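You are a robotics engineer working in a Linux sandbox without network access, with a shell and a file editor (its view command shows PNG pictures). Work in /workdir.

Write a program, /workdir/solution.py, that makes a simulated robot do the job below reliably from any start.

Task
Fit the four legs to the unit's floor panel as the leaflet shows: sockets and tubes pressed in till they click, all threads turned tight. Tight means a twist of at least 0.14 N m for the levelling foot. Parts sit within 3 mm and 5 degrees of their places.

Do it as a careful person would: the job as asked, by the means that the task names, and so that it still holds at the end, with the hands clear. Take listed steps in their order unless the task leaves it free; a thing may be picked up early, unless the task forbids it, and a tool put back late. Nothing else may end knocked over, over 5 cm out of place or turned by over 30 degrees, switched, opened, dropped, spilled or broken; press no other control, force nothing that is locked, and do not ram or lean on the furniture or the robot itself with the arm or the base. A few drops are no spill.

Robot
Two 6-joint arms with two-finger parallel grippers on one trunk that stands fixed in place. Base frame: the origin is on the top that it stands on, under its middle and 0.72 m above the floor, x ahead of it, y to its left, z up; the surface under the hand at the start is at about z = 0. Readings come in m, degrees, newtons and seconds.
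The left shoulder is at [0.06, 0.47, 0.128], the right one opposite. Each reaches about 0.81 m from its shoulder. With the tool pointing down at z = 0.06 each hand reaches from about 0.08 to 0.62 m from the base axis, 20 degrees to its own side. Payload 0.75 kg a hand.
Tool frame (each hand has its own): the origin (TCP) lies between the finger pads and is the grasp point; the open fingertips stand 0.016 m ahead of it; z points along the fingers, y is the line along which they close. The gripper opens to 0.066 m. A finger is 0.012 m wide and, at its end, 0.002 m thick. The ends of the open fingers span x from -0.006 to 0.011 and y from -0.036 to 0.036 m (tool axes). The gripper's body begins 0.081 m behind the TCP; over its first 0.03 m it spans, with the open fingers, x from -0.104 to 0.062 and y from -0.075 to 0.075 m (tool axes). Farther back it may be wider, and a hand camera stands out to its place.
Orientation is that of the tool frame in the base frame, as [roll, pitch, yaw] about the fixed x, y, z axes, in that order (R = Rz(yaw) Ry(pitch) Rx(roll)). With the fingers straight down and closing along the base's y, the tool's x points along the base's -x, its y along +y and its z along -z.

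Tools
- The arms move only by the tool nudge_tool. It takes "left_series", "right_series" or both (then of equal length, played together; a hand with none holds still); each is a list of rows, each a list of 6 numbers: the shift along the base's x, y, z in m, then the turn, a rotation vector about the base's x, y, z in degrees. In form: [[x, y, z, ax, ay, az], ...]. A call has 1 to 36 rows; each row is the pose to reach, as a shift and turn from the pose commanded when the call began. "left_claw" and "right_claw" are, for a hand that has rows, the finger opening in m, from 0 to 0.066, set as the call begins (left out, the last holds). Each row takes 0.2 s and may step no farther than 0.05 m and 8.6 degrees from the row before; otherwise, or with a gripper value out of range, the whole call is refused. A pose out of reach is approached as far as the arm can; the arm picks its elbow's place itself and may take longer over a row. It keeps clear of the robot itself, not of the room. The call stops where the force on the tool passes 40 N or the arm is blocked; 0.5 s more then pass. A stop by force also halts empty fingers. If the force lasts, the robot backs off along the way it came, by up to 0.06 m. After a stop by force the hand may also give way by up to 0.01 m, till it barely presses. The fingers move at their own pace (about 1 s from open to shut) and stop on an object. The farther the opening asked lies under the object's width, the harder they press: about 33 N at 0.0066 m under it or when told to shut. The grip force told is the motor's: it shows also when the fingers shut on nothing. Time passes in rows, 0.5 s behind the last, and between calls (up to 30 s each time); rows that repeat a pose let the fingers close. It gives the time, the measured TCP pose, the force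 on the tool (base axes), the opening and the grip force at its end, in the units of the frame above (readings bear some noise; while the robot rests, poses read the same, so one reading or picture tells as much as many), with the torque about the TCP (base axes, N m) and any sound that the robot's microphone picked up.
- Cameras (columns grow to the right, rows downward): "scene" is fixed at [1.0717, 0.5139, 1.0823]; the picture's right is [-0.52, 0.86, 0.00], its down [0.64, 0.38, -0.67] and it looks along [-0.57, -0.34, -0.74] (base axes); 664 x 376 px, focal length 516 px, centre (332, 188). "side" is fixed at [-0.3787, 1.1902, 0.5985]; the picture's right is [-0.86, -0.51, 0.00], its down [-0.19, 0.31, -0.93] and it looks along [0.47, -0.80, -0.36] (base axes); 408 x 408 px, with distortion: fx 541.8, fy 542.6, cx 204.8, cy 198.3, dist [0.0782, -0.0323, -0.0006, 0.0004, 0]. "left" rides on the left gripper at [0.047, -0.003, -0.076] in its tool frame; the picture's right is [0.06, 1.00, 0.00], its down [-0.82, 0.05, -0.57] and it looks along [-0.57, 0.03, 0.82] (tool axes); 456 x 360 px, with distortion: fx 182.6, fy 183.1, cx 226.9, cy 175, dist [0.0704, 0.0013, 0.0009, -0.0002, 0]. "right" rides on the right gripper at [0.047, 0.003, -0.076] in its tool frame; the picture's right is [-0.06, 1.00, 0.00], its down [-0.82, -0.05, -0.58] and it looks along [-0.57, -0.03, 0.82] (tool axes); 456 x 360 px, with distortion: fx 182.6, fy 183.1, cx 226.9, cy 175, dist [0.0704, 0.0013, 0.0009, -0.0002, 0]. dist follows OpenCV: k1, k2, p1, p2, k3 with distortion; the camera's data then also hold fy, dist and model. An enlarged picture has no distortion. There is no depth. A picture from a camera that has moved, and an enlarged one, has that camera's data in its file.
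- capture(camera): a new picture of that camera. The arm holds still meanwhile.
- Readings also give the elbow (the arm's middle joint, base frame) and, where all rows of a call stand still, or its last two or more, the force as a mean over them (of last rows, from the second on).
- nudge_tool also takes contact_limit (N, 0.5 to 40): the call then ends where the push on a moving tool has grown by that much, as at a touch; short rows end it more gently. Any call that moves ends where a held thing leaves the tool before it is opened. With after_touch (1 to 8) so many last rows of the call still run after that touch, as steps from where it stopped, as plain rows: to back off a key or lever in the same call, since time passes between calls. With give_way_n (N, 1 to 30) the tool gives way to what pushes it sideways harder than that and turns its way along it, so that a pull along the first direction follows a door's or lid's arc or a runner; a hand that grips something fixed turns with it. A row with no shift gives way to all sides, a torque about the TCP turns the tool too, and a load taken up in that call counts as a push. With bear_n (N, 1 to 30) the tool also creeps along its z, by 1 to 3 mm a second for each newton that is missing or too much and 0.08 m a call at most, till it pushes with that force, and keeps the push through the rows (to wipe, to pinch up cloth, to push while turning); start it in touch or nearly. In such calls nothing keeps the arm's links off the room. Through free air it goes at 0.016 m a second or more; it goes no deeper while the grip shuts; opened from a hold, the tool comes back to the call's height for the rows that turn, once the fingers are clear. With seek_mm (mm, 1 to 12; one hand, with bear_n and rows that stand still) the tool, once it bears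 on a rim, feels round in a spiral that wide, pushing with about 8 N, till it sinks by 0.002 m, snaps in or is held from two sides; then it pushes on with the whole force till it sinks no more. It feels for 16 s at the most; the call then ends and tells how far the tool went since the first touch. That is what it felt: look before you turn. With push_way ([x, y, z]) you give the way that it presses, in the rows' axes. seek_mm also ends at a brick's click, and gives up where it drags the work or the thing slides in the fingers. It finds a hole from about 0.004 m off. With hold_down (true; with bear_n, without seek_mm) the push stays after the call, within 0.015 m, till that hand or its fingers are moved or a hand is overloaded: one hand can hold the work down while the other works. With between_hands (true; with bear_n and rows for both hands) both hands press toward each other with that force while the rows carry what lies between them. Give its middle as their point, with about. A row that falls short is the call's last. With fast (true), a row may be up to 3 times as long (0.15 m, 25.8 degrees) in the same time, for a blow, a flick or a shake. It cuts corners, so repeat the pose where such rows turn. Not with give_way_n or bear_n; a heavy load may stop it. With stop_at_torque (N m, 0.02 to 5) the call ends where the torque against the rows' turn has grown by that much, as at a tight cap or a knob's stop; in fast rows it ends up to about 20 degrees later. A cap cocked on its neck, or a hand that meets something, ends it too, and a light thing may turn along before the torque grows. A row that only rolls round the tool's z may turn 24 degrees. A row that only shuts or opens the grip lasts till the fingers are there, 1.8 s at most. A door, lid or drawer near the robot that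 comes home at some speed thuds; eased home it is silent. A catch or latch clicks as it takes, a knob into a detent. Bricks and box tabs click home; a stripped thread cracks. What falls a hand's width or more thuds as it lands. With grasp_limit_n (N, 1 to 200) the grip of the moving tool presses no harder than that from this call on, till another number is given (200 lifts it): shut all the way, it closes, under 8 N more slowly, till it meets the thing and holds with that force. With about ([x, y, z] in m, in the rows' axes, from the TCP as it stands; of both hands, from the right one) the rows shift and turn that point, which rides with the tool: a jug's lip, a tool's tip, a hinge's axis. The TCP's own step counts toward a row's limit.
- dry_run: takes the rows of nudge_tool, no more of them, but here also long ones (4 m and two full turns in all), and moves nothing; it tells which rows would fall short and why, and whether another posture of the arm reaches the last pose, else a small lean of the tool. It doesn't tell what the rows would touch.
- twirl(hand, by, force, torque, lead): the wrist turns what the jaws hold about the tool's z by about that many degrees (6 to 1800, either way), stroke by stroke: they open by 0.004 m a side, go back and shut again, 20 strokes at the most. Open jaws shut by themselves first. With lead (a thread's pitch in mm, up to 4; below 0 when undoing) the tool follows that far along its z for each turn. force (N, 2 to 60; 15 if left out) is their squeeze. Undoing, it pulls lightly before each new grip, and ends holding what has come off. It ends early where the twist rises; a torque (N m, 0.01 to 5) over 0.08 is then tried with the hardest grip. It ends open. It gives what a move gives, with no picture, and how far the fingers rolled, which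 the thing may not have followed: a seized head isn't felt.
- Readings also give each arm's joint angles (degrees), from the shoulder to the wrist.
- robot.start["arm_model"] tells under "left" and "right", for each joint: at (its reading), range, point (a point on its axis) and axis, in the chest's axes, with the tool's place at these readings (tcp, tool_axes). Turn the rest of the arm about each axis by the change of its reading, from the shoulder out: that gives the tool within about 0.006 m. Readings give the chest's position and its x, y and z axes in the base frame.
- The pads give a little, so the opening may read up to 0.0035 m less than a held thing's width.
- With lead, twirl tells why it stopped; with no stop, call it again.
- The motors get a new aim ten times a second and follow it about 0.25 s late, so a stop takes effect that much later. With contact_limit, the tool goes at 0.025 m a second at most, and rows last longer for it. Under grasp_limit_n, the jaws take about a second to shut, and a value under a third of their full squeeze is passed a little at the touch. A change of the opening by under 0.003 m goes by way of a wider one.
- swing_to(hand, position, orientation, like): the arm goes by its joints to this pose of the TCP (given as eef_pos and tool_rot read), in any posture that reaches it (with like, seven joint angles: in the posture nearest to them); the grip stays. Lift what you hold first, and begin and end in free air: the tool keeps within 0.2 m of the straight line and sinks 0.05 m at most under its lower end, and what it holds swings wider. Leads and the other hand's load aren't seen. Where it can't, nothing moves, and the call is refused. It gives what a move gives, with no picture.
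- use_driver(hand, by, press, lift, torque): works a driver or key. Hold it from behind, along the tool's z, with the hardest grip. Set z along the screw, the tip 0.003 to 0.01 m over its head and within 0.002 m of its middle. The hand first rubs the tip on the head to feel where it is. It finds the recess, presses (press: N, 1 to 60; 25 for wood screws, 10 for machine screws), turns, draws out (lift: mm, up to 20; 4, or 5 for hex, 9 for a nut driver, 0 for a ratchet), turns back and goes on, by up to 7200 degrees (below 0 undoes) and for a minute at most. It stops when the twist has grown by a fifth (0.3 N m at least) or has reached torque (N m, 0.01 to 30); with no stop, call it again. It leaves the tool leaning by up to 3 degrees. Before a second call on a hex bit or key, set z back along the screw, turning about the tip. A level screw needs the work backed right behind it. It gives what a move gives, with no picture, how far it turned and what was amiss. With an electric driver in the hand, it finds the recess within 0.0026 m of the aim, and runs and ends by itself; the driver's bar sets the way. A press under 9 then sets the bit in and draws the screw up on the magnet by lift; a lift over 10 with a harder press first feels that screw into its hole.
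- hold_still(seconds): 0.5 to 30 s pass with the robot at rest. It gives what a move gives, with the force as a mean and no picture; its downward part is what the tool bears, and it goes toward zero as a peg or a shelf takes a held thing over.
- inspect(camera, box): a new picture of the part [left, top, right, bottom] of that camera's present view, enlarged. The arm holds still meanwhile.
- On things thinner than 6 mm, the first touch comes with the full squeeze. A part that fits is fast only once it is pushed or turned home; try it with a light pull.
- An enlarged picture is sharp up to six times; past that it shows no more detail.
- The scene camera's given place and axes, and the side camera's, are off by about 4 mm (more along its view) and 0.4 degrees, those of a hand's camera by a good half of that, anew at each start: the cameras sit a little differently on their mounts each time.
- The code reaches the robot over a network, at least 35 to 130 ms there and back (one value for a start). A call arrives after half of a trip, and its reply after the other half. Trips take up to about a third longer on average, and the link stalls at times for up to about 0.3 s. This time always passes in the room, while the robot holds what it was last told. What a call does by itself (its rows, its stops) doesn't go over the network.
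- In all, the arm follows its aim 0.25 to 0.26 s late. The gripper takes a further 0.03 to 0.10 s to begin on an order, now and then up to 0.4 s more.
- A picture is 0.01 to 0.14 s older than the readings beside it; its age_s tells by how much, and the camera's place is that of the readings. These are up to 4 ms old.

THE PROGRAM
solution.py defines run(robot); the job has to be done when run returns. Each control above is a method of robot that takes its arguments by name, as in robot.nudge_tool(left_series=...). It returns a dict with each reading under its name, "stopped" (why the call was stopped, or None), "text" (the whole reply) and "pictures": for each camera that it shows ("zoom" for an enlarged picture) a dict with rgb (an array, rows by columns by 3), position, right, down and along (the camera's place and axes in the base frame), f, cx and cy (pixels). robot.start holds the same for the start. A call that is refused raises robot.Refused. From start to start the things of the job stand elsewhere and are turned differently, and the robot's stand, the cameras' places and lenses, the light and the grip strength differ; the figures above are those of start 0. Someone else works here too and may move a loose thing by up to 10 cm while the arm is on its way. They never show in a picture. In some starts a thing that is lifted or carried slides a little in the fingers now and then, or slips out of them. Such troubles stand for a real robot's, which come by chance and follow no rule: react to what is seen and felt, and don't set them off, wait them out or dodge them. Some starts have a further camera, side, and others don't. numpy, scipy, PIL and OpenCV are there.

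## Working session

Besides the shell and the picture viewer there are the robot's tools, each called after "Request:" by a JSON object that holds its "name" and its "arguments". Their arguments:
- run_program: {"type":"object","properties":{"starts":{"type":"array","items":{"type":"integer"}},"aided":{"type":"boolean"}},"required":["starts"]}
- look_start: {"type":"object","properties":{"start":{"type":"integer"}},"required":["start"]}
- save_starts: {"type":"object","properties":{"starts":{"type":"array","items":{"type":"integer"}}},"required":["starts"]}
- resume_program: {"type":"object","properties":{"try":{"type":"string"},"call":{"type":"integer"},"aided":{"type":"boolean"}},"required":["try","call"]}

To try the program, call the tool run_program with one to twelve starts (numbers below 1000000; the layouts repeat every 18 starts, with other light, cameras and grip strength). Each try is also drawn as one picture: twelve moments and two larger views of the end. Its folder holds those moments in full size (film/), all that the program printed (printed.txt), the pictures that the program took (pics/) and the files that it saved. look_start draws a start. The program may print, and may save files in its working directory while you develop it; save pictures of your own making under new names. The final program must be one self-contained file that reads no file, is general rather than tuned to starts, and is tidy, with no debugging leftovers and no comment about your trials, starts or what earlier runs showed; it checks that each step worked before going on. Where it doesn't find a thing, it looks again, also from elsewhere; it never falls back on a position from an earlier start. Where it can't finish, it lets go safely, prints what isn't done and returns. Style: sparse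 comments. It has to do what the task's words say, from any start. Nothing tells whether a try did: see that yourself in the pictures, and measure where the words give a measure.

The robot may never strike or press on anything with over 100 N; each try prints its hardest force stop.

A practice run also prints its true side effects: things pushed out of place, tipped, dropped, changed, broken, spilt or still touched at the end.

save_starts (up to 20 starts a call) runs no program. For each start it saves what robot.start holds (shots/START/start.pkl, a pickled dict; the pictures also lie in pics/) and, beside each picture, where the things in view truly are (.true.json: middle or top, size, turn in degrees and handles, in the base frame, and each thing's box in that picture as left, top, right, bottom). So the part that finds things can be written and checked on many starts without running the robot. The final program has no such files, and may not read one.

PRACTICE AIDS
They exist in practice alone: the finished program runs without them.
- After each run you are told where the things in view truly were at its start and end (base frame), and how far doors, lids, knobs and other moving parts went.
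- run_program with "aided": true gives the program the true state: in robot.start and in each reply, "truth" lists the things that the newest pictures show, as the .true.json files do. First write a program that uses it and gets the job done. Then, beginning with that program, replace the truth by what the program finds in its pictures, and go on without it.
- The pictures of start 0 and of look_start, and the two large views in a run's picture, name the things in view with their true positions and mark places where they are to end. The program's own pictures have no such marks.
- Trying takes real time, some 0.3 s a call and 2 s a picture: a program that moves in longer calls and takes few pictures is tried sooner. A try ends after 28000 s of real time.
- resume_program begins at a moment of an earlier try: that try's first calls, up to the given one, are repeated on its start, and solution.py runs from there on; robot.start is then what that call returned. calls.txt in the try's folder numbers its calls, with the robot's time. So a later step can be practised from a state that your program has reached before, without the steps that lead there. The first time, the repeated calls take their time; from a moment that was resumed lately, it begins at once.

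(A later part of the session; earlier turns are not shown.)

Request:
{"name": "run_program", "arguments": {"starts": [22014,22033,22052,22071,22090,22109,22128,22147,22166,22185,22204,22223], "aided": false}}

```text
start 22014: the program ran to its end; ended at 1019 s after 571 calls; force stops 0; side effects: none; picture: runs/028_start22014/film.png
truly, at the start (base frame, m): unit floor panel middle [0.252, 0.018, 0.009], turned 1.0 degrees; leg socket middle [0.203, 0.257, 0.02], turned -99.0 degrees; leg tube middle [0.466, 0.303, 0.045], turned 153.0 degrees; levelling foot middle [0.507, 0.379, 0.018], turned -89.0 degrees; leg socket middle [0.438, -0.362, 0.02], turned 176.0 degrees; leg tube middle [0.501, -0.279, 0.045], turned -42.0 degrees; levelling foot middle [0.359, -0.299, 0.018], turned 87.0 degrees; leg socket middle [0.23, 0.401, 0.02], turned 13.0 degrees; leg tube middle [0.321, 0.47, 0.045], turned 108.0 degrees; levelling foot middle [0.101, 0.209, 0.018], turned 120.0 degrees; leg socket middle [0.119, -0.211, 0.02], turned -134.0 degrees; leg tube middle [0.314, -0.196, 0.045], turned -166.0 degrees; levelling foot middle [0.241, -0.354, 0.018], turned -89.0 degrees; leaflet middle [0.608, 0.06, 0.092], turned -91.0 degrees; spoon rest middle [0.419, -0.438, 0.025], turned 0.0 degrees; spoon rest middle [0.327, -0.438, 0.025], turned 0.0 degrees
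truly, at the end (base frame, m): unit floor panel middle [0.251, 0.019, 0.009], turned 2.0 degrees; leg socket middle [0.109, 0.095, 0.028], turned -88.0 degrees; leg tube middle [0.109, 0.095, 0.069], turned 82.0 degrees; levelling foot middle [0.389, 0.102, 0.112], turned -163.0 degrees; leg socket middle [0.393, -0.058, 0.028], turned -178.0 degrees; leg tube middle [0.393, -0.058, 0.069], turned 35.0 degrees; levelling foot middle [0.393, -0.058, 0.112], turned -164.0 degrees; leg socket middle [0.389, 0.102, 0.028], turned -89.0 degrees; leg tube middle [0.389, 0.102, 0.069], turned 44.0 degrees; levelling foot middle [0.109, 0.095, 0.112], turned 46.0 degrees; leg socket middle [0.113, -0.065, 0.028], turned -178.0 degrees; leg tube middle [0.113, -0.065, 0.069], turned -150.0 degrees; levelling foot middle [0.113, -0.065, 0.112], turned -103.0 degrees; cross divider middle [0.315, -0.51, 0.027], turned 0.0 degrees; spoon rest middle [0.327, -0.438, 0.025], turned 0.0 degrees; spoon rest middle [0.235, -0.438, 0.025], turned 0.0 degrees

start 22033: the program ran to its end; ended at 1050 s after 602 calls; force stops 0; side effects: none; picture: runs/028_start22033/film.png
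truly, at the start (base frame, m): unit floor panel middle [0.353, 0.048, 0.009], turned -93.0 degrees; leg socket middle [0.049, 0.281, 0.02], turned 16.0 degrees; leg tube middle [0.363, 0.46, 0.045], turned 91.0 degrees; levelling foot middle [0.426, 0.298, 0.018], turned 110.0 degrees; leg socket middle [0.346, -0.324, 0.02], turned -109.0 degrees; leg tube middle [0.403, -0.245, 0.045], turned 160.0 degrees; levelling foot middle [0.293, -0.198, 0.018], turned 133.0 degrees; leg socket middle [0.182, 0.408, 0.02], turned 11.0 degrees; leg tube middle [0.219, 0.313, 0.045], turned -36.0 degrees; levelling foot middle [0.298, 0.342, 0.018], turned 167.0 degrees; leg socket middle [0.082, -0.275, 0.02], turned -109.0 degrees; leg tube middle [0.5, -0.378, 0.045], turned -49.0 degrees; levelling foot middle [0.172, -0.05, 0.018], turned -177.0 degrees; spoon rest middle [0.419, -0.438, 0.025], turned 0.0 degrees; spoon rest middle [0.327, -0.438, 0.025], turned 0.0 degrees; cross divider middle [0.315, -0.51, 0.027], turned 0.0 degrees
truly, at the end (base frame, m): unit floor panel middle [0.352, 0.048, 0.009], turned -93.0 degrees; leg socket middle [0.28, 0.192, 0.028], turned 87.0 degrees; leg tube middle [0.44, 0.183, 0.069], turned -63.0 degrees; levelling foot middle [0.44, 0.183, 0.112], turned 16.0 degrees; leg socket middle [0.425, -0.096, 0.028], turned -93.0 degrees; leg tube middle [0.265, -0.088, 0.069], turned 172.0 degrees; levelling foot middle [0.265, -0.088, 0.112], turned 177.0 degrees; leg socket middle [0.44, 0.183, 0.028], turned -3.0 degrees; leg tube middle [0.28, 0.192, 0.069], turned -9.0 degrees; levelling foot middle [0.28, 0.192, 0.112], turned -164.0 degrees; leg socket middle [0.265, -0.088, 0.028], turned -93.0 degrees; leg tube middle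 [0.425, -0.096, 0.069], turned 22.0 degrees; levelling foot middle [0.425, -0.096, 0.112], turned 150.0 degrees; cross divider middle [0.315, -0.51, 0.027], turned 0.0 degrees; spoon rest middle [0.235, -0.438, 0.025], turned 0.0 degrees; spoon rest middle [0.327, -0.438, 0.025], turned 0.0 degrees
Setback: the socket has turned in the fingers

start 22052: the program ran to its end; ended at 1083 s after 596 calls; force stops 0; side effects: none; picture: runs/028_start22052/film.png
truly, at the start (base frame, m): unit floor panel middle [0.319, 0.053, 0.009], turned -90.0 degrees; leg socket middle [0.465, 0.419, 0.02], turned 139.0 degrees; leg tube middle [0.348, 0.331, 0.045], turned -91.0 degrees; levelling foot middle [0.369, 0.431, 0.018], turned 2.0 degrees; leg socket middle [0.095, -0.084, 0.02], turned -72.0 degrees; leg tube middle [0.267, -0.177, 0.045], turned -168.0 degrees; levelling foot middle [0.101, 0.031, 0.018], turned 55.0 degrees; leg socket middle [0.258, 0.3, 0.02], turned -75.0 degrees; leg tube middle [0.158, 0.283, 0.045], turned -135.0 degrees; levelling foot middle [0.244, 0.39, 0.018], turned 166.0 degrees; leg socket middle [0.606, -0.278, 0.02], turned 93.0 degrees; leg tube middle [0.155, -0.239, 0.045], turned 172.0 degrees; levelling foot middle [0.258, -0.359, 0.018], turned 124.0 degrees; leaflet middle [0.581, 0.071, 0.092], turned -83.0 degrees
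truly, at the end (base frame, m): unit floor panel middle [0.318, 0.051, 0.009], turned -90.0 degrees; leg socket middle [0.238, 0.191, 0.028], turned 90.0 degrees; leg tube middle [0.398, 0.191, 0.069], turned 147.0 degrees; levelling foot middle [0.238, 0.191, 0.112], turned -16.0 degrees; leg socket middle [0.398, -0.089, 0.028], turned 90.0 degrees; leg tube middle [0.238, -0.089, 0.069], turned -152.0 degrees; levelling foot middle [0.398, -0.089, 0.112], turned 149.0 degrees; leg socket middle [0.398, 0.191, 0.028], turned -180.0 degrees; leg tube middle [0.238, 0.191, 0.069], turned -103.0 degrees; levelling foot middle [0.398, 0.191, 0.112], turned 150.0 degrees; leg socket middle [0.238, -0.089, 0.028], turned -180.0 degrees; leg tube middle [0.398, -0.089, 0.069], turned -173.0 degrees; levelling foot middle [0.238, -0.089, 0.112], turned 94.0 degrees; cross divider middle [0.315, -0.51, 0.027], turned 0.0 degrees; spoon rest middle [0.235, -0.438, 0.025], turned 0.0 degrees; spoon rest middle [0.327, -0.438, 0.025], turned 0.0 degrees

start 22071: the program ran to its end; ended at 992 s after 574 calls; force stops 0; side effects: none; picture: runs/028_start22071/film.png
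truly, at the start (base frame, m): unit floor panel middle [0.311, -0.005, 0.009], turned -92.0 degrees; leg socket middle [0.286, 0.397, 0.02], turned -16.0 degrees; leg tube middle [0.352, 0.269, 0.045], turned 170.0 degrees; levelling foot middle [0.146, 0.272, 0.018], turned 78.0 degrees; leg socket middle [0.302, -0.421, 0.02], turned -96.0 degrees; leg tube middle [0.516, -0.447, 0.045], turned -141.0 degrees; levelling foot middle [0.439, -0.325, 0.018], turned -129.0 degrees; leg socket middle [0.24, 0.287, 0.02], turned 137.0 degrees; leg tube middle [0.43, 0.283, 0.045], turned 71.0 degrees; levelling foot middle [0.595, 0.278, 0.018], turned 168.0 degrees; leg socket middle [0.265, -0.315, 0.02], turned -132.0 degrees; leg tube middle [0.114, -0.297, 0.045], turned 148.0 degrees; levelling foot middle [0.379, -0.238, 0.018], turned -9.0 degrees; leaflet middle [0.597, -0.025, 0.092], turned -91.0 degrees; spoon rest middle [0.327, -0.488, 0.025], turned 0.0 degrees; spoon rest middle [0.419, -0.488, 0.025], turned 0.0 degrees
truly, at the end (base frame, m): unit floor panel middle [0.31, -0.005, 0.009], turned -91.0 degrees; leg socket middle [0.234, 0.137, 0.028], turned -1.0 degrees; leg tube middle [0.234, 0.137, 0.069], turned 127.0 degrees; levelling foot middle [0.234, 0.137, 0.112], turned 89.0 degrees; leg socket middle [0.386, -0.147, 0.028], turned -91.0 degrees; leg tube middle [0.386, -0.147, 0.069], turned -83.0 degrees; levelling foot middle [0.386, -0.147, 0.112], turned -90.0 degrees; leg socket middle [0.394, 0.133, 0.028], turned 89.0 degrees; leg tube middle [0.394, 0.133, 0.069], turned 28.0 degrees; levelling foot middle [0.394, 0.133, 0.112], turned 29.0 degrees; leg socket middle [0.227, -0.143, 0.028], turned -91.0 degrees; leg tube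 middle [0.227, -0.143, 0.069], turned 145.0 degrees; levelling foot middle [0.227, -0.143, 0.112], turned 127.0 degrees; spoon rest middle [0.235, -0.488, 0.025], turned 0.0 degrees; spoon rest middle [0.327, -0.488, 0.025], turned 0.0 degrees; cross divider middle [0.315, -0.56, 0.027], turned 0.0 degrees

start 22090: the program ran to its end; ended at 990 s after 584 calls; force stops 0; side effects: none; picture: runs/028_start22090/film.png
truly, at the start (base frame, m): unit floor panel middle [0.244, 0.227, 0.009], turned -11.0 degrees; leg socket middle [0.209, 0.497, 0.02], turned -168.0 degrees; leg tube middle [0.28, 0.454, 0.045], turned -95.0 degrees; levelling foot middle [0.363, 0.434, 0.018], turned 177.0 degrees; leg socket middle [0.101, 0.002, 0.02], turned 21.0 degrees; leg tube middle [0.156, -0.088, 0.045], turned -156.0 degrees; levelling foot middle [0.245, 0.017, 0.018], turned -109.0 degrees; leg socket middle [0.31, 0.58, 0.02], turned 131.0 degrees; leg tube middle [0.429, 0.608, 0.045], turned 72.0 degrees; levelling foot middle [0.136, 0.599, 0.018], turned -55.0 degrees; leg socket middle [0.457, -0.003, 0.02], turned -87.0 degrees; leg tube middle [0.363, -0.045, 0.045], turned -7.0 degrees; levelling foot middle [0.342, -0.128, 0.018], turned -76.0 degrees; cross divider middle [0.315, -0.354, 0.027], turned 0.0 degrees; long divider middle [0.45, -0.61, 0.027], turned -90.0 degrees; long divider middle [0.492, -0.61, 0.027], turned -90.0 degrees
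truly, at the end (base frame, m): unit floor panel middle [0.243, 0.228, 0.009], turned -11.0 degrees; leg socket middle [0.091, 0.176, 0.028], turned 169.0 degrees; leg tube middle [0.121, 0.333, 0.069], turned -74.0 degrees; levelling foot middle [0.366, 0.123, 0.112], turned -162.0 degrees; leg socket middle [0.121, 0.333, 0.028], turned -101.0 degrees; leg tube middle [0.396, 0.28, 0.069], turned 133.0 degrees; levelling foot middle [0.121, 0.333, 0.112], turned 149.0 degrees; leg socket middle [0.396, 0.28, 0.028], turned -11.0 degrees; leg tube middle [0.091, 0.176, 0.069], turned -13.0 degrees; levelling foot middle [0.091, 0.176, 0.112], turned 147.0 degrees; leg socket middle [0.366, 0.123, 0.028], turned -101.0 degrees; leg tube middle [0.366, 0.123, 0.069], turned 3.0 degrees; levelling foot middle [0.396, 0.28, 0.112], turned -107.0 degrees; cross divider middle [0.315, -0.354, 0.027], turned 0.0 degrees; oak drawer insert middle [0.295, -0.61, 0.028], turned -90.0 degrees; cross divider middle [0.315, -0.31, 0.027], turned 0.0 degrees

start 22109: the program ran to its end; ended at 1121 s after 619 calls; force stops 0; side effects: none; picture: runs/028_start22109/film.png
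truly, at the start (base frame, m): unit floor panel middle [0.293, 0.021, 0.009], turned -1.0 degrees; leg socket middle [0.207, 0.218, 0.02], turned -9.0 degrees; leg tube middle [0.412, 0.484, 0.045], turned 38.0 degrees; levelling foot middle [0.299, 0.351, 0.018], turned -128.0 degrees; leg socket middle [0.348, -0.343, 0.02], turned -68.0 degrees; leg tube middle [0.172, -0.324, 0.045], turned 1.0 degrees; levelling foot middle [0.462, -0.203, 0.018], turned -35.0 degrees; leg socket middle [0.547, 0.343, 0.02], turned -91.0 degrees; leg tube middle [0.294, 0.473, 0.045], turned 31.0 degrees; levelling foot middle [0.388, 0.306, 0.018], turned -92.0 degrees; leg socket middle [0.454, -0.338, 0.02], turned 114.0 degrees; leg tube middle [0.305, -0.153, 0.045], turned -125.0 degrees; levelling foot middle [0.262, -0.291, 0.018], turned 23.0 degrees; leaflet middle [0.608, 0.032, 0.092], turned -91.0 degrees; spoon rest middle [0.235, -0.438, 0.025], turned 0.0 degrees; spoon rest middle [0.327, -0.438, 0.025], turned 0.0 degrees
truly, at the end (base frame, m): unit floor panel middle [0.276, 0.008, 0.009], turned -6.0 degrees; leg socket middle [0.145, 0.102, 0.028], turned -6.0 degrees; leg tube middle [0.423, 0.074, 0.069], turned 18.0 degrees; levelling foot middle [0.423, 0.074, 0.113], turned 34.0 degrees; leg socket middle [0.407, -0.086, 0.028], turned -6.0 degrees; leg tube middle [0.129, -0.057, 0.069], turned 26.0 degrees; levelling foot middle [0.407, -0.086, 0.113], turned 69.0 degrees; leg socket middle [0.424, 0.074, 0.028], turned 84.0 degrees; leg tube middle [0.145, 0.102, 0.069], turned 10.0 degrees; levelling foot middle [0.145, 0.102, 0.112], turned -65.0 degrees; leg socket middle [0.129, -0.057, 0.028], turned 84.0 degrees; leg tube middle [0.407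, -0.086, 0.069], turned -100.0 degrees; levelling foot middle [0.129, -0.057, 0.112], turned 0.0 degrees; cross divider middle [0.315, -0.51, 0.027], turned 0.0 degrees; spoon rest middle [0.327, -0.438, 0.025], turned 0.0 degrees; spoon rest middle [0.235, -0.438, 0.025], turned 0.0 degrees

start 22128: the program ran to its end; ended at 1061 s after 620 calls; force stops 0; side effects: none; picture: runs/028_start22128/film.png
truly, at the start (base frame, m): unit floor panel middle [0.249, 0.06, 0.009], turned 1.0 degrees; leg socket middle [0.458, 0.322, 0.02], turned -124.0 degrees; leg tube middle [0.28, 0.377, 0.045], turned 51.0 degrees; levelling foot middle [0.197, 0.29, 0.018], turned -52.0 degrees; leg socket middle [0.218, -0.161, 0.02], turned 81.0 degrees; leg tube middle [0.293, -0.217, 0.045], turned 99.0 degrees; levelling foot middle [0.136, -0.332, 0.018], turned 78.0 degrees; leg socket middle [0.192, 0.388, 0.02], turned 85.0 degrees; leg tube middle [0.351, 0.32, 0.045], turned -166.0 degrees; levelling foot middle [0.541, 0.432, 0.018], turned 174.0 degrees; leg socket middle [0.417, -0.359, 0.02], turned 85.0 degrees; leg tube middle [0.341, -0.15, 0.045], turned -107.0 degrees; levelling foot middle [0.448, -0.273, 0.018], turned -144.0 degrees; leaflet middle [0.557, 0.013, 0.092], turned -94.0 degrees; spoon rest middle [0.327, -0.438, 0.025], turned 0.0 degrees; spoon rest middle [0.419, -0.438, 0.025], turned 0.0 degrees
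truly, at the end (base frame, m): unit floor panel middle [0.243, 0.036, 0.009], turned -6.0 degrees; leg socket middle [0.391, 0.1, 0.028], turned 84.0 degrees; leg tube middle [0.391, 0.1, 0.069], turned 31.0 degrees; levelling foot middle [0.391, 0.1, 0.112], turned -23.0 degrees; leg socket middle [0.095, -0.028, 0.028], turned -6.0 degrees; leg tube middle [0.095, -0.028, 0.069], turned 65.0 degrees; levelling foot middle [0.374, -0.059, 0.112], turned 5.0 degrees; leg socket middle [0.113, 0.131, 0.028], turned 84.0 degrees; leg tube middle [0.113, 0.131, 0.069], turned 147.0 degrees; levelling foot middle [0.113, 0.131, 0.112], turned 93.0 degrees; leg socket middle [0.374, -0.059, 0.028], turned -96.0 degrees; leg tube middle [0.374, -0.059, 0.069], turned -96.0 degrees; levelling foot middle [0.095, -0.028, 0.112], turned -60.0 degrees; cross divider middle [0.315, -0.51, 0.027], turned 0.0 degrees; spoon rest middle [0.235, -0.438, 0.025], turned 0.0 degrees; spoon rest middle [0.327, -0.438, 0.025], turned 0.0 degrees
Setback: the right hand did not get hold of the socket

start 22147: the program ran to its end; ended at 1047 s after 584 calls; force stops 0; side effects: none; picture: runs/028_start22147/film.png
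truly, at the start (base frame, m): unit floor panel middle [0.254, 0.037, 0.009], turned 87.0 degrees; leg socket middle [0.385, 0.362, 0.02], turned 154.0 degrees; leg tube middle [0.456, 0.258, 0.045], turned 16.0 degrees; levelling foot middle [0.259, 0.346, 0.018], turned -138.0 degrees; leg socket middle [0.437, -0.17, 0.02], turned -10.0 degrees; leg tube middle [0.561, -0.238, 0.045], turned 93.0 degrees; levelling foot middle [0.26, -0.354, 0.018], turned 94.0 degrees; leg socket middle [0.13, 0.294, 0.02], turned 125.0 degrees; leg tube middle [0.447, 0.102, 0.045], turned -101.0 degrees; levelling foot middle [0.476, 0.381, 0.018], turned 179.0 degrees; leg socket middle [0.257, -0.254, 0.02], turned 93.0 degrees; leg tube middle [0.401, -0.304, 0.045], turned -43.0 degrees; levelling foot middle [0.143, -0.238, 0.018], turned 50.0 degrees; leaflet middle [0.601, 0.039, 0.092], turned -90.0 degrees; spoon rest middle [0.327, -0.438, 0.025], turned 0.0 degrees; spoon rest middle [0.419, -0.438, 0.025], turned 0.0 degrees
truly, at the end (base frame, m): unit floor panel middle [0.254, 0.037, 0.009], turned 87.0 degrees; leg socket middle [0.18, 0.181, 0.028], turned 87.0 degrees; leg tube middle [0.34, 0.174, 0.069], turned -63.0 degrees; levelling foot middle [0.18, 0.181, 0.112], turned 172.0 degrees; leg socket middle [0.328, -0.106, 0.028], turned -3.0 degrees; leg tube middle [0.168, -0.099, 0.069], turned -89.0 degrees; levelling foot middle [0.328, -0.106, 0.112], turned 58.0 degrees; leg socket middle [0.34, 0.174, 0.028], turned 177.0 degrees; leg tube middle [0.18, 0.181, 0.069], turned -44.0 degrees; levelling foot middle [0.34, 0.174, 0.112], turned -168.0 degrees; leg socket middle [0.168, -0.099, 0.028], turned 87.0 degrees; leg tube middle [0.328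, -0.106, 0.069], turned -2.0 degrees; levelling foot middle [0.168, -0.099, 0.112], turned 34.0 degrees; cross divider middle [0.315, -0.51, 0.027], turned 0.0 degrees; spoon rest middle [0.327, -0.438, 0.025], turned 0.0 degrees; spoon rest middle [0.235, -0.438, 0.025], turned 0.0 degrees

start 22166: the program ran to its end; ended at 1062 s after 605 calls; force stops 0; side effects: none; picture: runs/028_start22166/film.png
truly, at the start (base frame, m): unit floor panel middle [0.263, 0.077, 0.009], turned 179.0 degrees; leg socket middle [0.451, 0.296, 0.02], turned 54.0 degrees; leg tube middle [0.235, 0.272, 0.045], turned 108.0 degrees; levelling foot middle [0.339, 0.26, 0.018], turned -32.0 degrees; leg socket middle [0.247, -0.278, 0.02], turned 4.0 degrees; leg tube middle [0.186, -0.35, 0.045], turned -80.0 degrees; levelling foot middle [0.154, -0.173, 0.018], turned -85.0 degrees; leg socket middle [0.127, 0.35, 0.02], turned 118.0 degrees; leg tube middle [0.499, 0.437, 0.045], turned 106.0 degrees; levelling foot middle [0.287, 0.348, 0.018], turned -169.0 degrees; leg socket middle [0.375, -0.227, 0.02], turned 37.0 degrees; leg tube middle [0.512, -0.248, 0.045], turned -98.0 degrees; levelling foot middle [0.25, -0.143, 0.018], turned -54.0 degrees; leaflet middle [0.596, 0.108, 0.092], turned -89.0 degrees; spoon rest middle [0.327, -0.438, 0.025], turned 0.0 degrees; spoon rest middle [0.419, -0.438, 0.025], turned 0.0 degrees
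truly, at the end (base frame, m): unit floor panel middle [0.253, 0.05, 0.009], turned 169.0 degrees; leg socket middle [0.405, 0.102, 0.028], turned -11.0 degrees; leg tube middle [0.13, 0.154, 0.069], turned 83.0 degrees; levelling foot middle [0.405, 0.102, 0.112], turned -71.0 degrees; leg socket middle [0.1, -0.003, 0.028], turned -101.0 degrees; leg tube middle [0.1, -0.003, 0.069], turned -109.0 degrees; levelling foot middle [0.375, -0.055, 0.112], turned -46.0 degrees; leg socket middle [0.13, 0.154, 0.028], turned 79.0 degrees; leg tube middle [0.405, 0.102, 0.069], turned -10.0 degrees; levelling foot middle [0.13, 0.154, 0.112], turned 132.0 degrees; leg socket middle [0.375, -0.055, 0.028], turned -101.0 degrees; leg tube middle [0.375, -0.055, 0.069], turned -63.0 degrees; levelling foot middle [0.1, -0.003, 0.112], turned -94.0 degrees; cross divider middle [0.315, -0.51, 0.027], turned 0.0 degrees; spoon rest middle [0.235, -0.438, 0.025], turned 0.0 degrees; spoon rest middle [0.327, -0.438, 0.025], turned 0.0 degrees
Setback: a socket does not go into its place

start 22185: the program ran to its end; ended at 1151 s after 632 calls; force stops 0; side effects: none; picture: runs/028_start22185/film.png
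truly, at the start (base frame, m): unit floor panel middle [0.281, 0.119, 0.009], turned -164.0 degrees; leg socket middle [0.25, 0.348, 0.02], turned 40.0 degrees; leg tube middle [0.144, 0.334, 0.045], turned -76.0 degrees; levelling foot middle [0.367, 0.353, 0.018], turned 79.0 degrees; leg socket middle [0.068, -0.191, 0.02], turned 116.0 degrees; leg tube middle [0.374, -0.161, 0.045], turned -120.0 degrees; levelling foot middle [0.249, -0.131, 0.018], turned 107.0 degrees; leg socket middle [0.233, 0.486, 0.02], turned 138.0 degrees; leg tube middle [0.152, 0.551, 0.055], turned 120.0 degrees; levelling foot middle [0.448, 0.47, 0.018], turned 152.0 degrees; leg socket middle [0.523, -0.281, 0.02], turned 83.0 degrees; leg tube middle [0.461, -0.126, 0.045], turned -48.0 degrees; levelling foot middle [0.159, -0.131, 0.018], turned -133.0 degrees; leaflet middle [0.599, 0.14, 0.092], turned -90.0 degrees; spoon rest middle [0.327, -0.338, 0.025], turned 0.0 degrees; spoon rest middle [0.235, -0.338, 0.025], turned 0.0 degrees
truly, at the end (base frame, m): unit floor panel middle [0.263, 0.137, 0.009], turned -159.0 degrees; leg socket middle [0.104, 0.162, 0.028], turned 21.0 degrees; leg tube middle [0.422, 0.111, 0.069], turned -116.0 degrees; levelling foot middle [0.104, 0.162, 0.112], turned -82.0 degrees; leg socket middle [0.161, 0.012, 0.028], turned 111.0 degrees; leg tube middle [0.161, 0.012, 0.069], turned -85.0 degrees; levelling foot middle [0.422, 0.111, 0.112], turned 157.0 degrees; leg socket middle [0.366, 0.261, 0.028], turned 21.0 degrees; leg tube middle [0.366, 0.261, 0.069], turned 31.0 degrees; levelling foot middle [0.366, 0.261, 0.112], turned 96.0 degrees; leg socket middle [0.422, 0.111, 0.028], turned 111.0 degrees; leg tube middle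 [0.104, 0.162, 0.069], turned -31.0 degrees; levelling foot middle [0.161, 0.012, 0.112], turned -124.0 degrees; cross divider middle [0.315, -0.454, 0.027], turned 0.0 degrees; cross divider middle [0.315, -0.41, 0.027], turned 0.0 degrees; spoon rest middle [0.235, -0.338, 0.025], turned 0.0 degrees

start 22204: the program ran to its end; ended at 1042 s after 587 calls; force stops 0; side effects: none; picture: runs/028_start22204/film.png
truly, at the start (base frame, m): unit floor panel middle [0.346, 0.021, 0.009], turned -89.0 degrees; leg socket middle [0.555, 0.35, 0.02], turned -66.0 degrees; leg tube middle [0.316, 0.257, 0.045], turned -88.0 degrees; levelling foot middle [0.118, 0.343, 0.018], turned 156.0 degrees; leg socket middle [0.499, -0.267, 0.02], turned -31.0 degrees; leg tube middle [0.371, -0.312, 0.045], turned -167.0 degrees; levelling foot middle [0.252, -0.285, 0.018], turned -65.0 degrees; leg socket middle [0.285, 0.465, 0.02], turned -72.0 degrees; leg tube middle [0.132, 0.245, 0.045], turned -16.0 degrees; levelling foot middle [0.113, 0.164, 0.018], turned 51.0 degrees; leg socket middle [0.099, 0.015, 0.02], turned -55.0 degrees; leg tube middle [0.498, -0.399, 0.045], turned -22.0 degrees; levelling foot middle [0.248, -0.373, 0.018], turned -92.0 degrees; leaflet middle [0.596, 0.057, 0.092], turned -95.0 degrees; spoon rest middle [0.327, -0.438, 0.025], turned 0.0 degrees; spoon rest middle [0.235, -0.438, 0.025], turned 0.0 degrees
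truly, at the end (base frame, m): unit floor panel middle [0.345, 0.021, 0.009], turned -89.0 degrees; leg socket middle [0.422, 0.163, 0.028], turned 91.0 degrees; leg tube middle [0.262, 0.159, 0.069], turned -106.0 degrees; levelling foot middle [0.262, 0.159, 0.112], turned 144.0 degrees; leg socket middle [0.268, -0.121, 0.028], turned 1.0 degrees; leg tube middle [0.268, -0.121, 0.069], turned -117.0 degrees; levelling foot middle [0.268, -0.121, 0.112], turned -61.0 degrees; leg socket middle [0.262, 0.159, 0.028], turned -179.0 degrees; leg tube middle [0.422, 0.163, 0.069], turned -58.0 degrees; levelling foot middle [0.422, 0.163, 0.112], turned 116.0 degrees; leg socket middle [0.428, -0.117, 0.028], turned 91.0 degrees; leg tube middle [0.428, -0.117, 0.069], turned -36.0 degrees; levelling foot middle [0.428, -0.117, 0.112], turned -176.0 degrees; cross divider middle [0.315, -0.51, 0.027], turned 0.0 degrees; spoon rest middle [0.235, -0.438, 0.025], turned 0.0 degrees; spoon rest middle [0.327, -0.438, 0.025], turned 0.0 degrees

start 22223: the program ran to its end; ended at 1007 s after 563 calls; force stops 0; side effects: none; picture: runs/028_start22223/film.png
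truly, at the start (base frame, m): unit floor panel middle [0.333, 0.001, 0.009], turned -85.0 degrees; leg socket middle [0.266, 0.277, 0.02], turned 94.0 degrees; leg tube middle [0.147, 0.182, 0.045], turned -47.0 degrees; levelling foot middle [0.516, 0.272, 0.018], turned 116.0 degrees; leg socket middle [0.549, -0.409, 0.02], turned -123.0 degrees; leg tube middle [0.423, -0.229, 0.045], turned -173.0 degrees; levelling foot middle [0.302, -0.345, 0.018], turned -101.0 degrees; leg socket middle [0.184, 0.365, 0.02], turned -49.0 degrees; leg tube middle [0.408, 0.332, 0.045], turned -64.0 degrees; levelling foot middle [0.28, 0.376, 0.018], turned -69.0 degrees; leg socket middle [0.073, -0.325, 0.02], turned -175.0 degrees; leg tube middle [0.485, -0.314, 0.045], turned -167.0 degrees; levelling foot middle [0.35, -0.252, 0.018], turned -77.0 degrees; leaflet middle [0.599, -0.01, 0.092], turned -90.0 degrees; spoon rest middle [0.327, -0.488, 0.025], turned 0.0 degrees; spoon rest middle [0.419, -0.488, 0.025], turned 0.0 degrees
truly, at the end (base frame, m): unit floor panel middle [0.332, 0.001, 0.009], turned -85.0 degrees; leg socket middle [0.241, 0.134, 0.028], turned 95.0 degrees; leg tube middle [0.241, 0.134, 0.069], turned -29.0 degrees; levelling foot middle [0.4, 0.147, 0.112], turned -58.0 degrees; leg socket middle [0.424, -0.132, 0.028], turned 5.0 degrees; leg tube middle [0.424, -0.132, 0.069], turned -136.0 degrees; levelling foot middle [0.264, -0.145, 0.112], turned -73.0 degrees; leg socket middle [0.4, 0.147, 0.028], turned -85.0 degrees; leg tube middle [0.4, 0.147, 0.069], turned 168.0 degrees; levelling foot middle [0.241, 0.134, 0.112], turned -93.0 degrees; leg socket middle [0.264, -0.145, 0.028], turned -175.0 degrees; leg tube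 middle [0.264, -0.145, 0.069], turned -115.0 degrees; levelling foot middle [0.424, -0.132, 0.112], turned -112.0 degrees; spoon rest middle [0.235, -0.488, 0.025], turned 0.0 degrees; spoon rest middle [0.327, -0.488, 0.025], turned 0.0 degrees; cross divider middle [0.315, -0.56, 0.027], turned 0.0 degrees
```

View /workdir/runs/028_start22166/film.png

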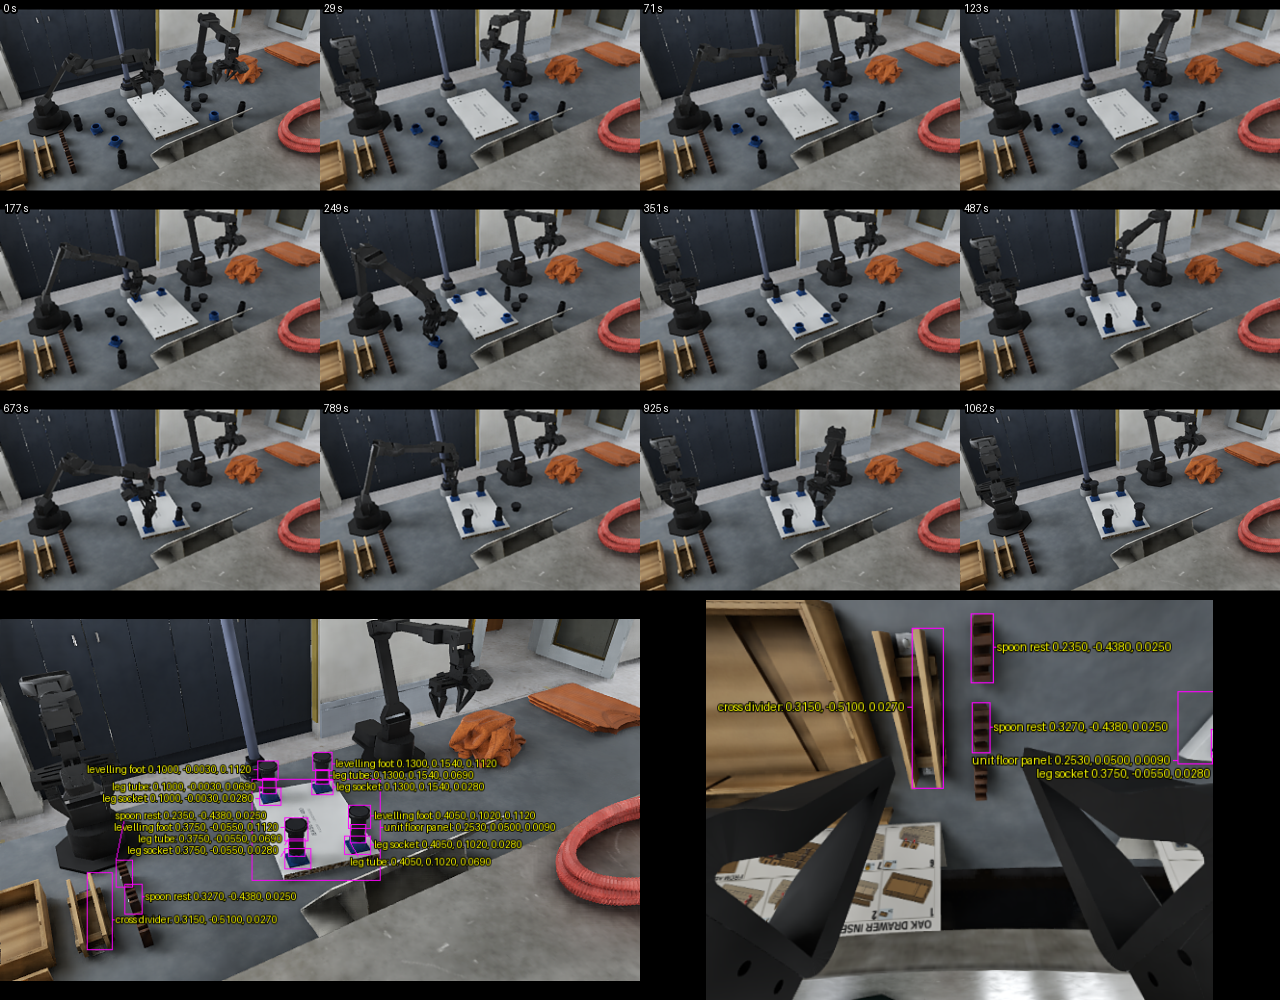

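```bash
cd /workdir && ls runs/028_start22166 && ls runs/028_start22166/film | head -40 && ls runs/028_start22166/pics | wc -l && sed -n 1,5p runs/028_start22166/calls.txt | cut -c1-300 && grep -c . runs/028_start22166/calls.txt && grep -i -E "torque|snap|heard" runs/028_start22166/calls.txt | cut -c1-260 | head -20
```

```text
calls.txt
film
film.png
pics
printed.txt
solution.py
00_0s.png
01_29s.png
02_71s.png
03_123s.png
04_177s.png
05_249s.png
06_351s.png
07_487s.png
08_673s.png
09_789s.png
10_925s.png
11_1062s.png
220
1 0.1 s capture
2 0.1 s capture
3 0.2 s capture
4 0.3 s capture
5 2.6 s swing_to
605
```

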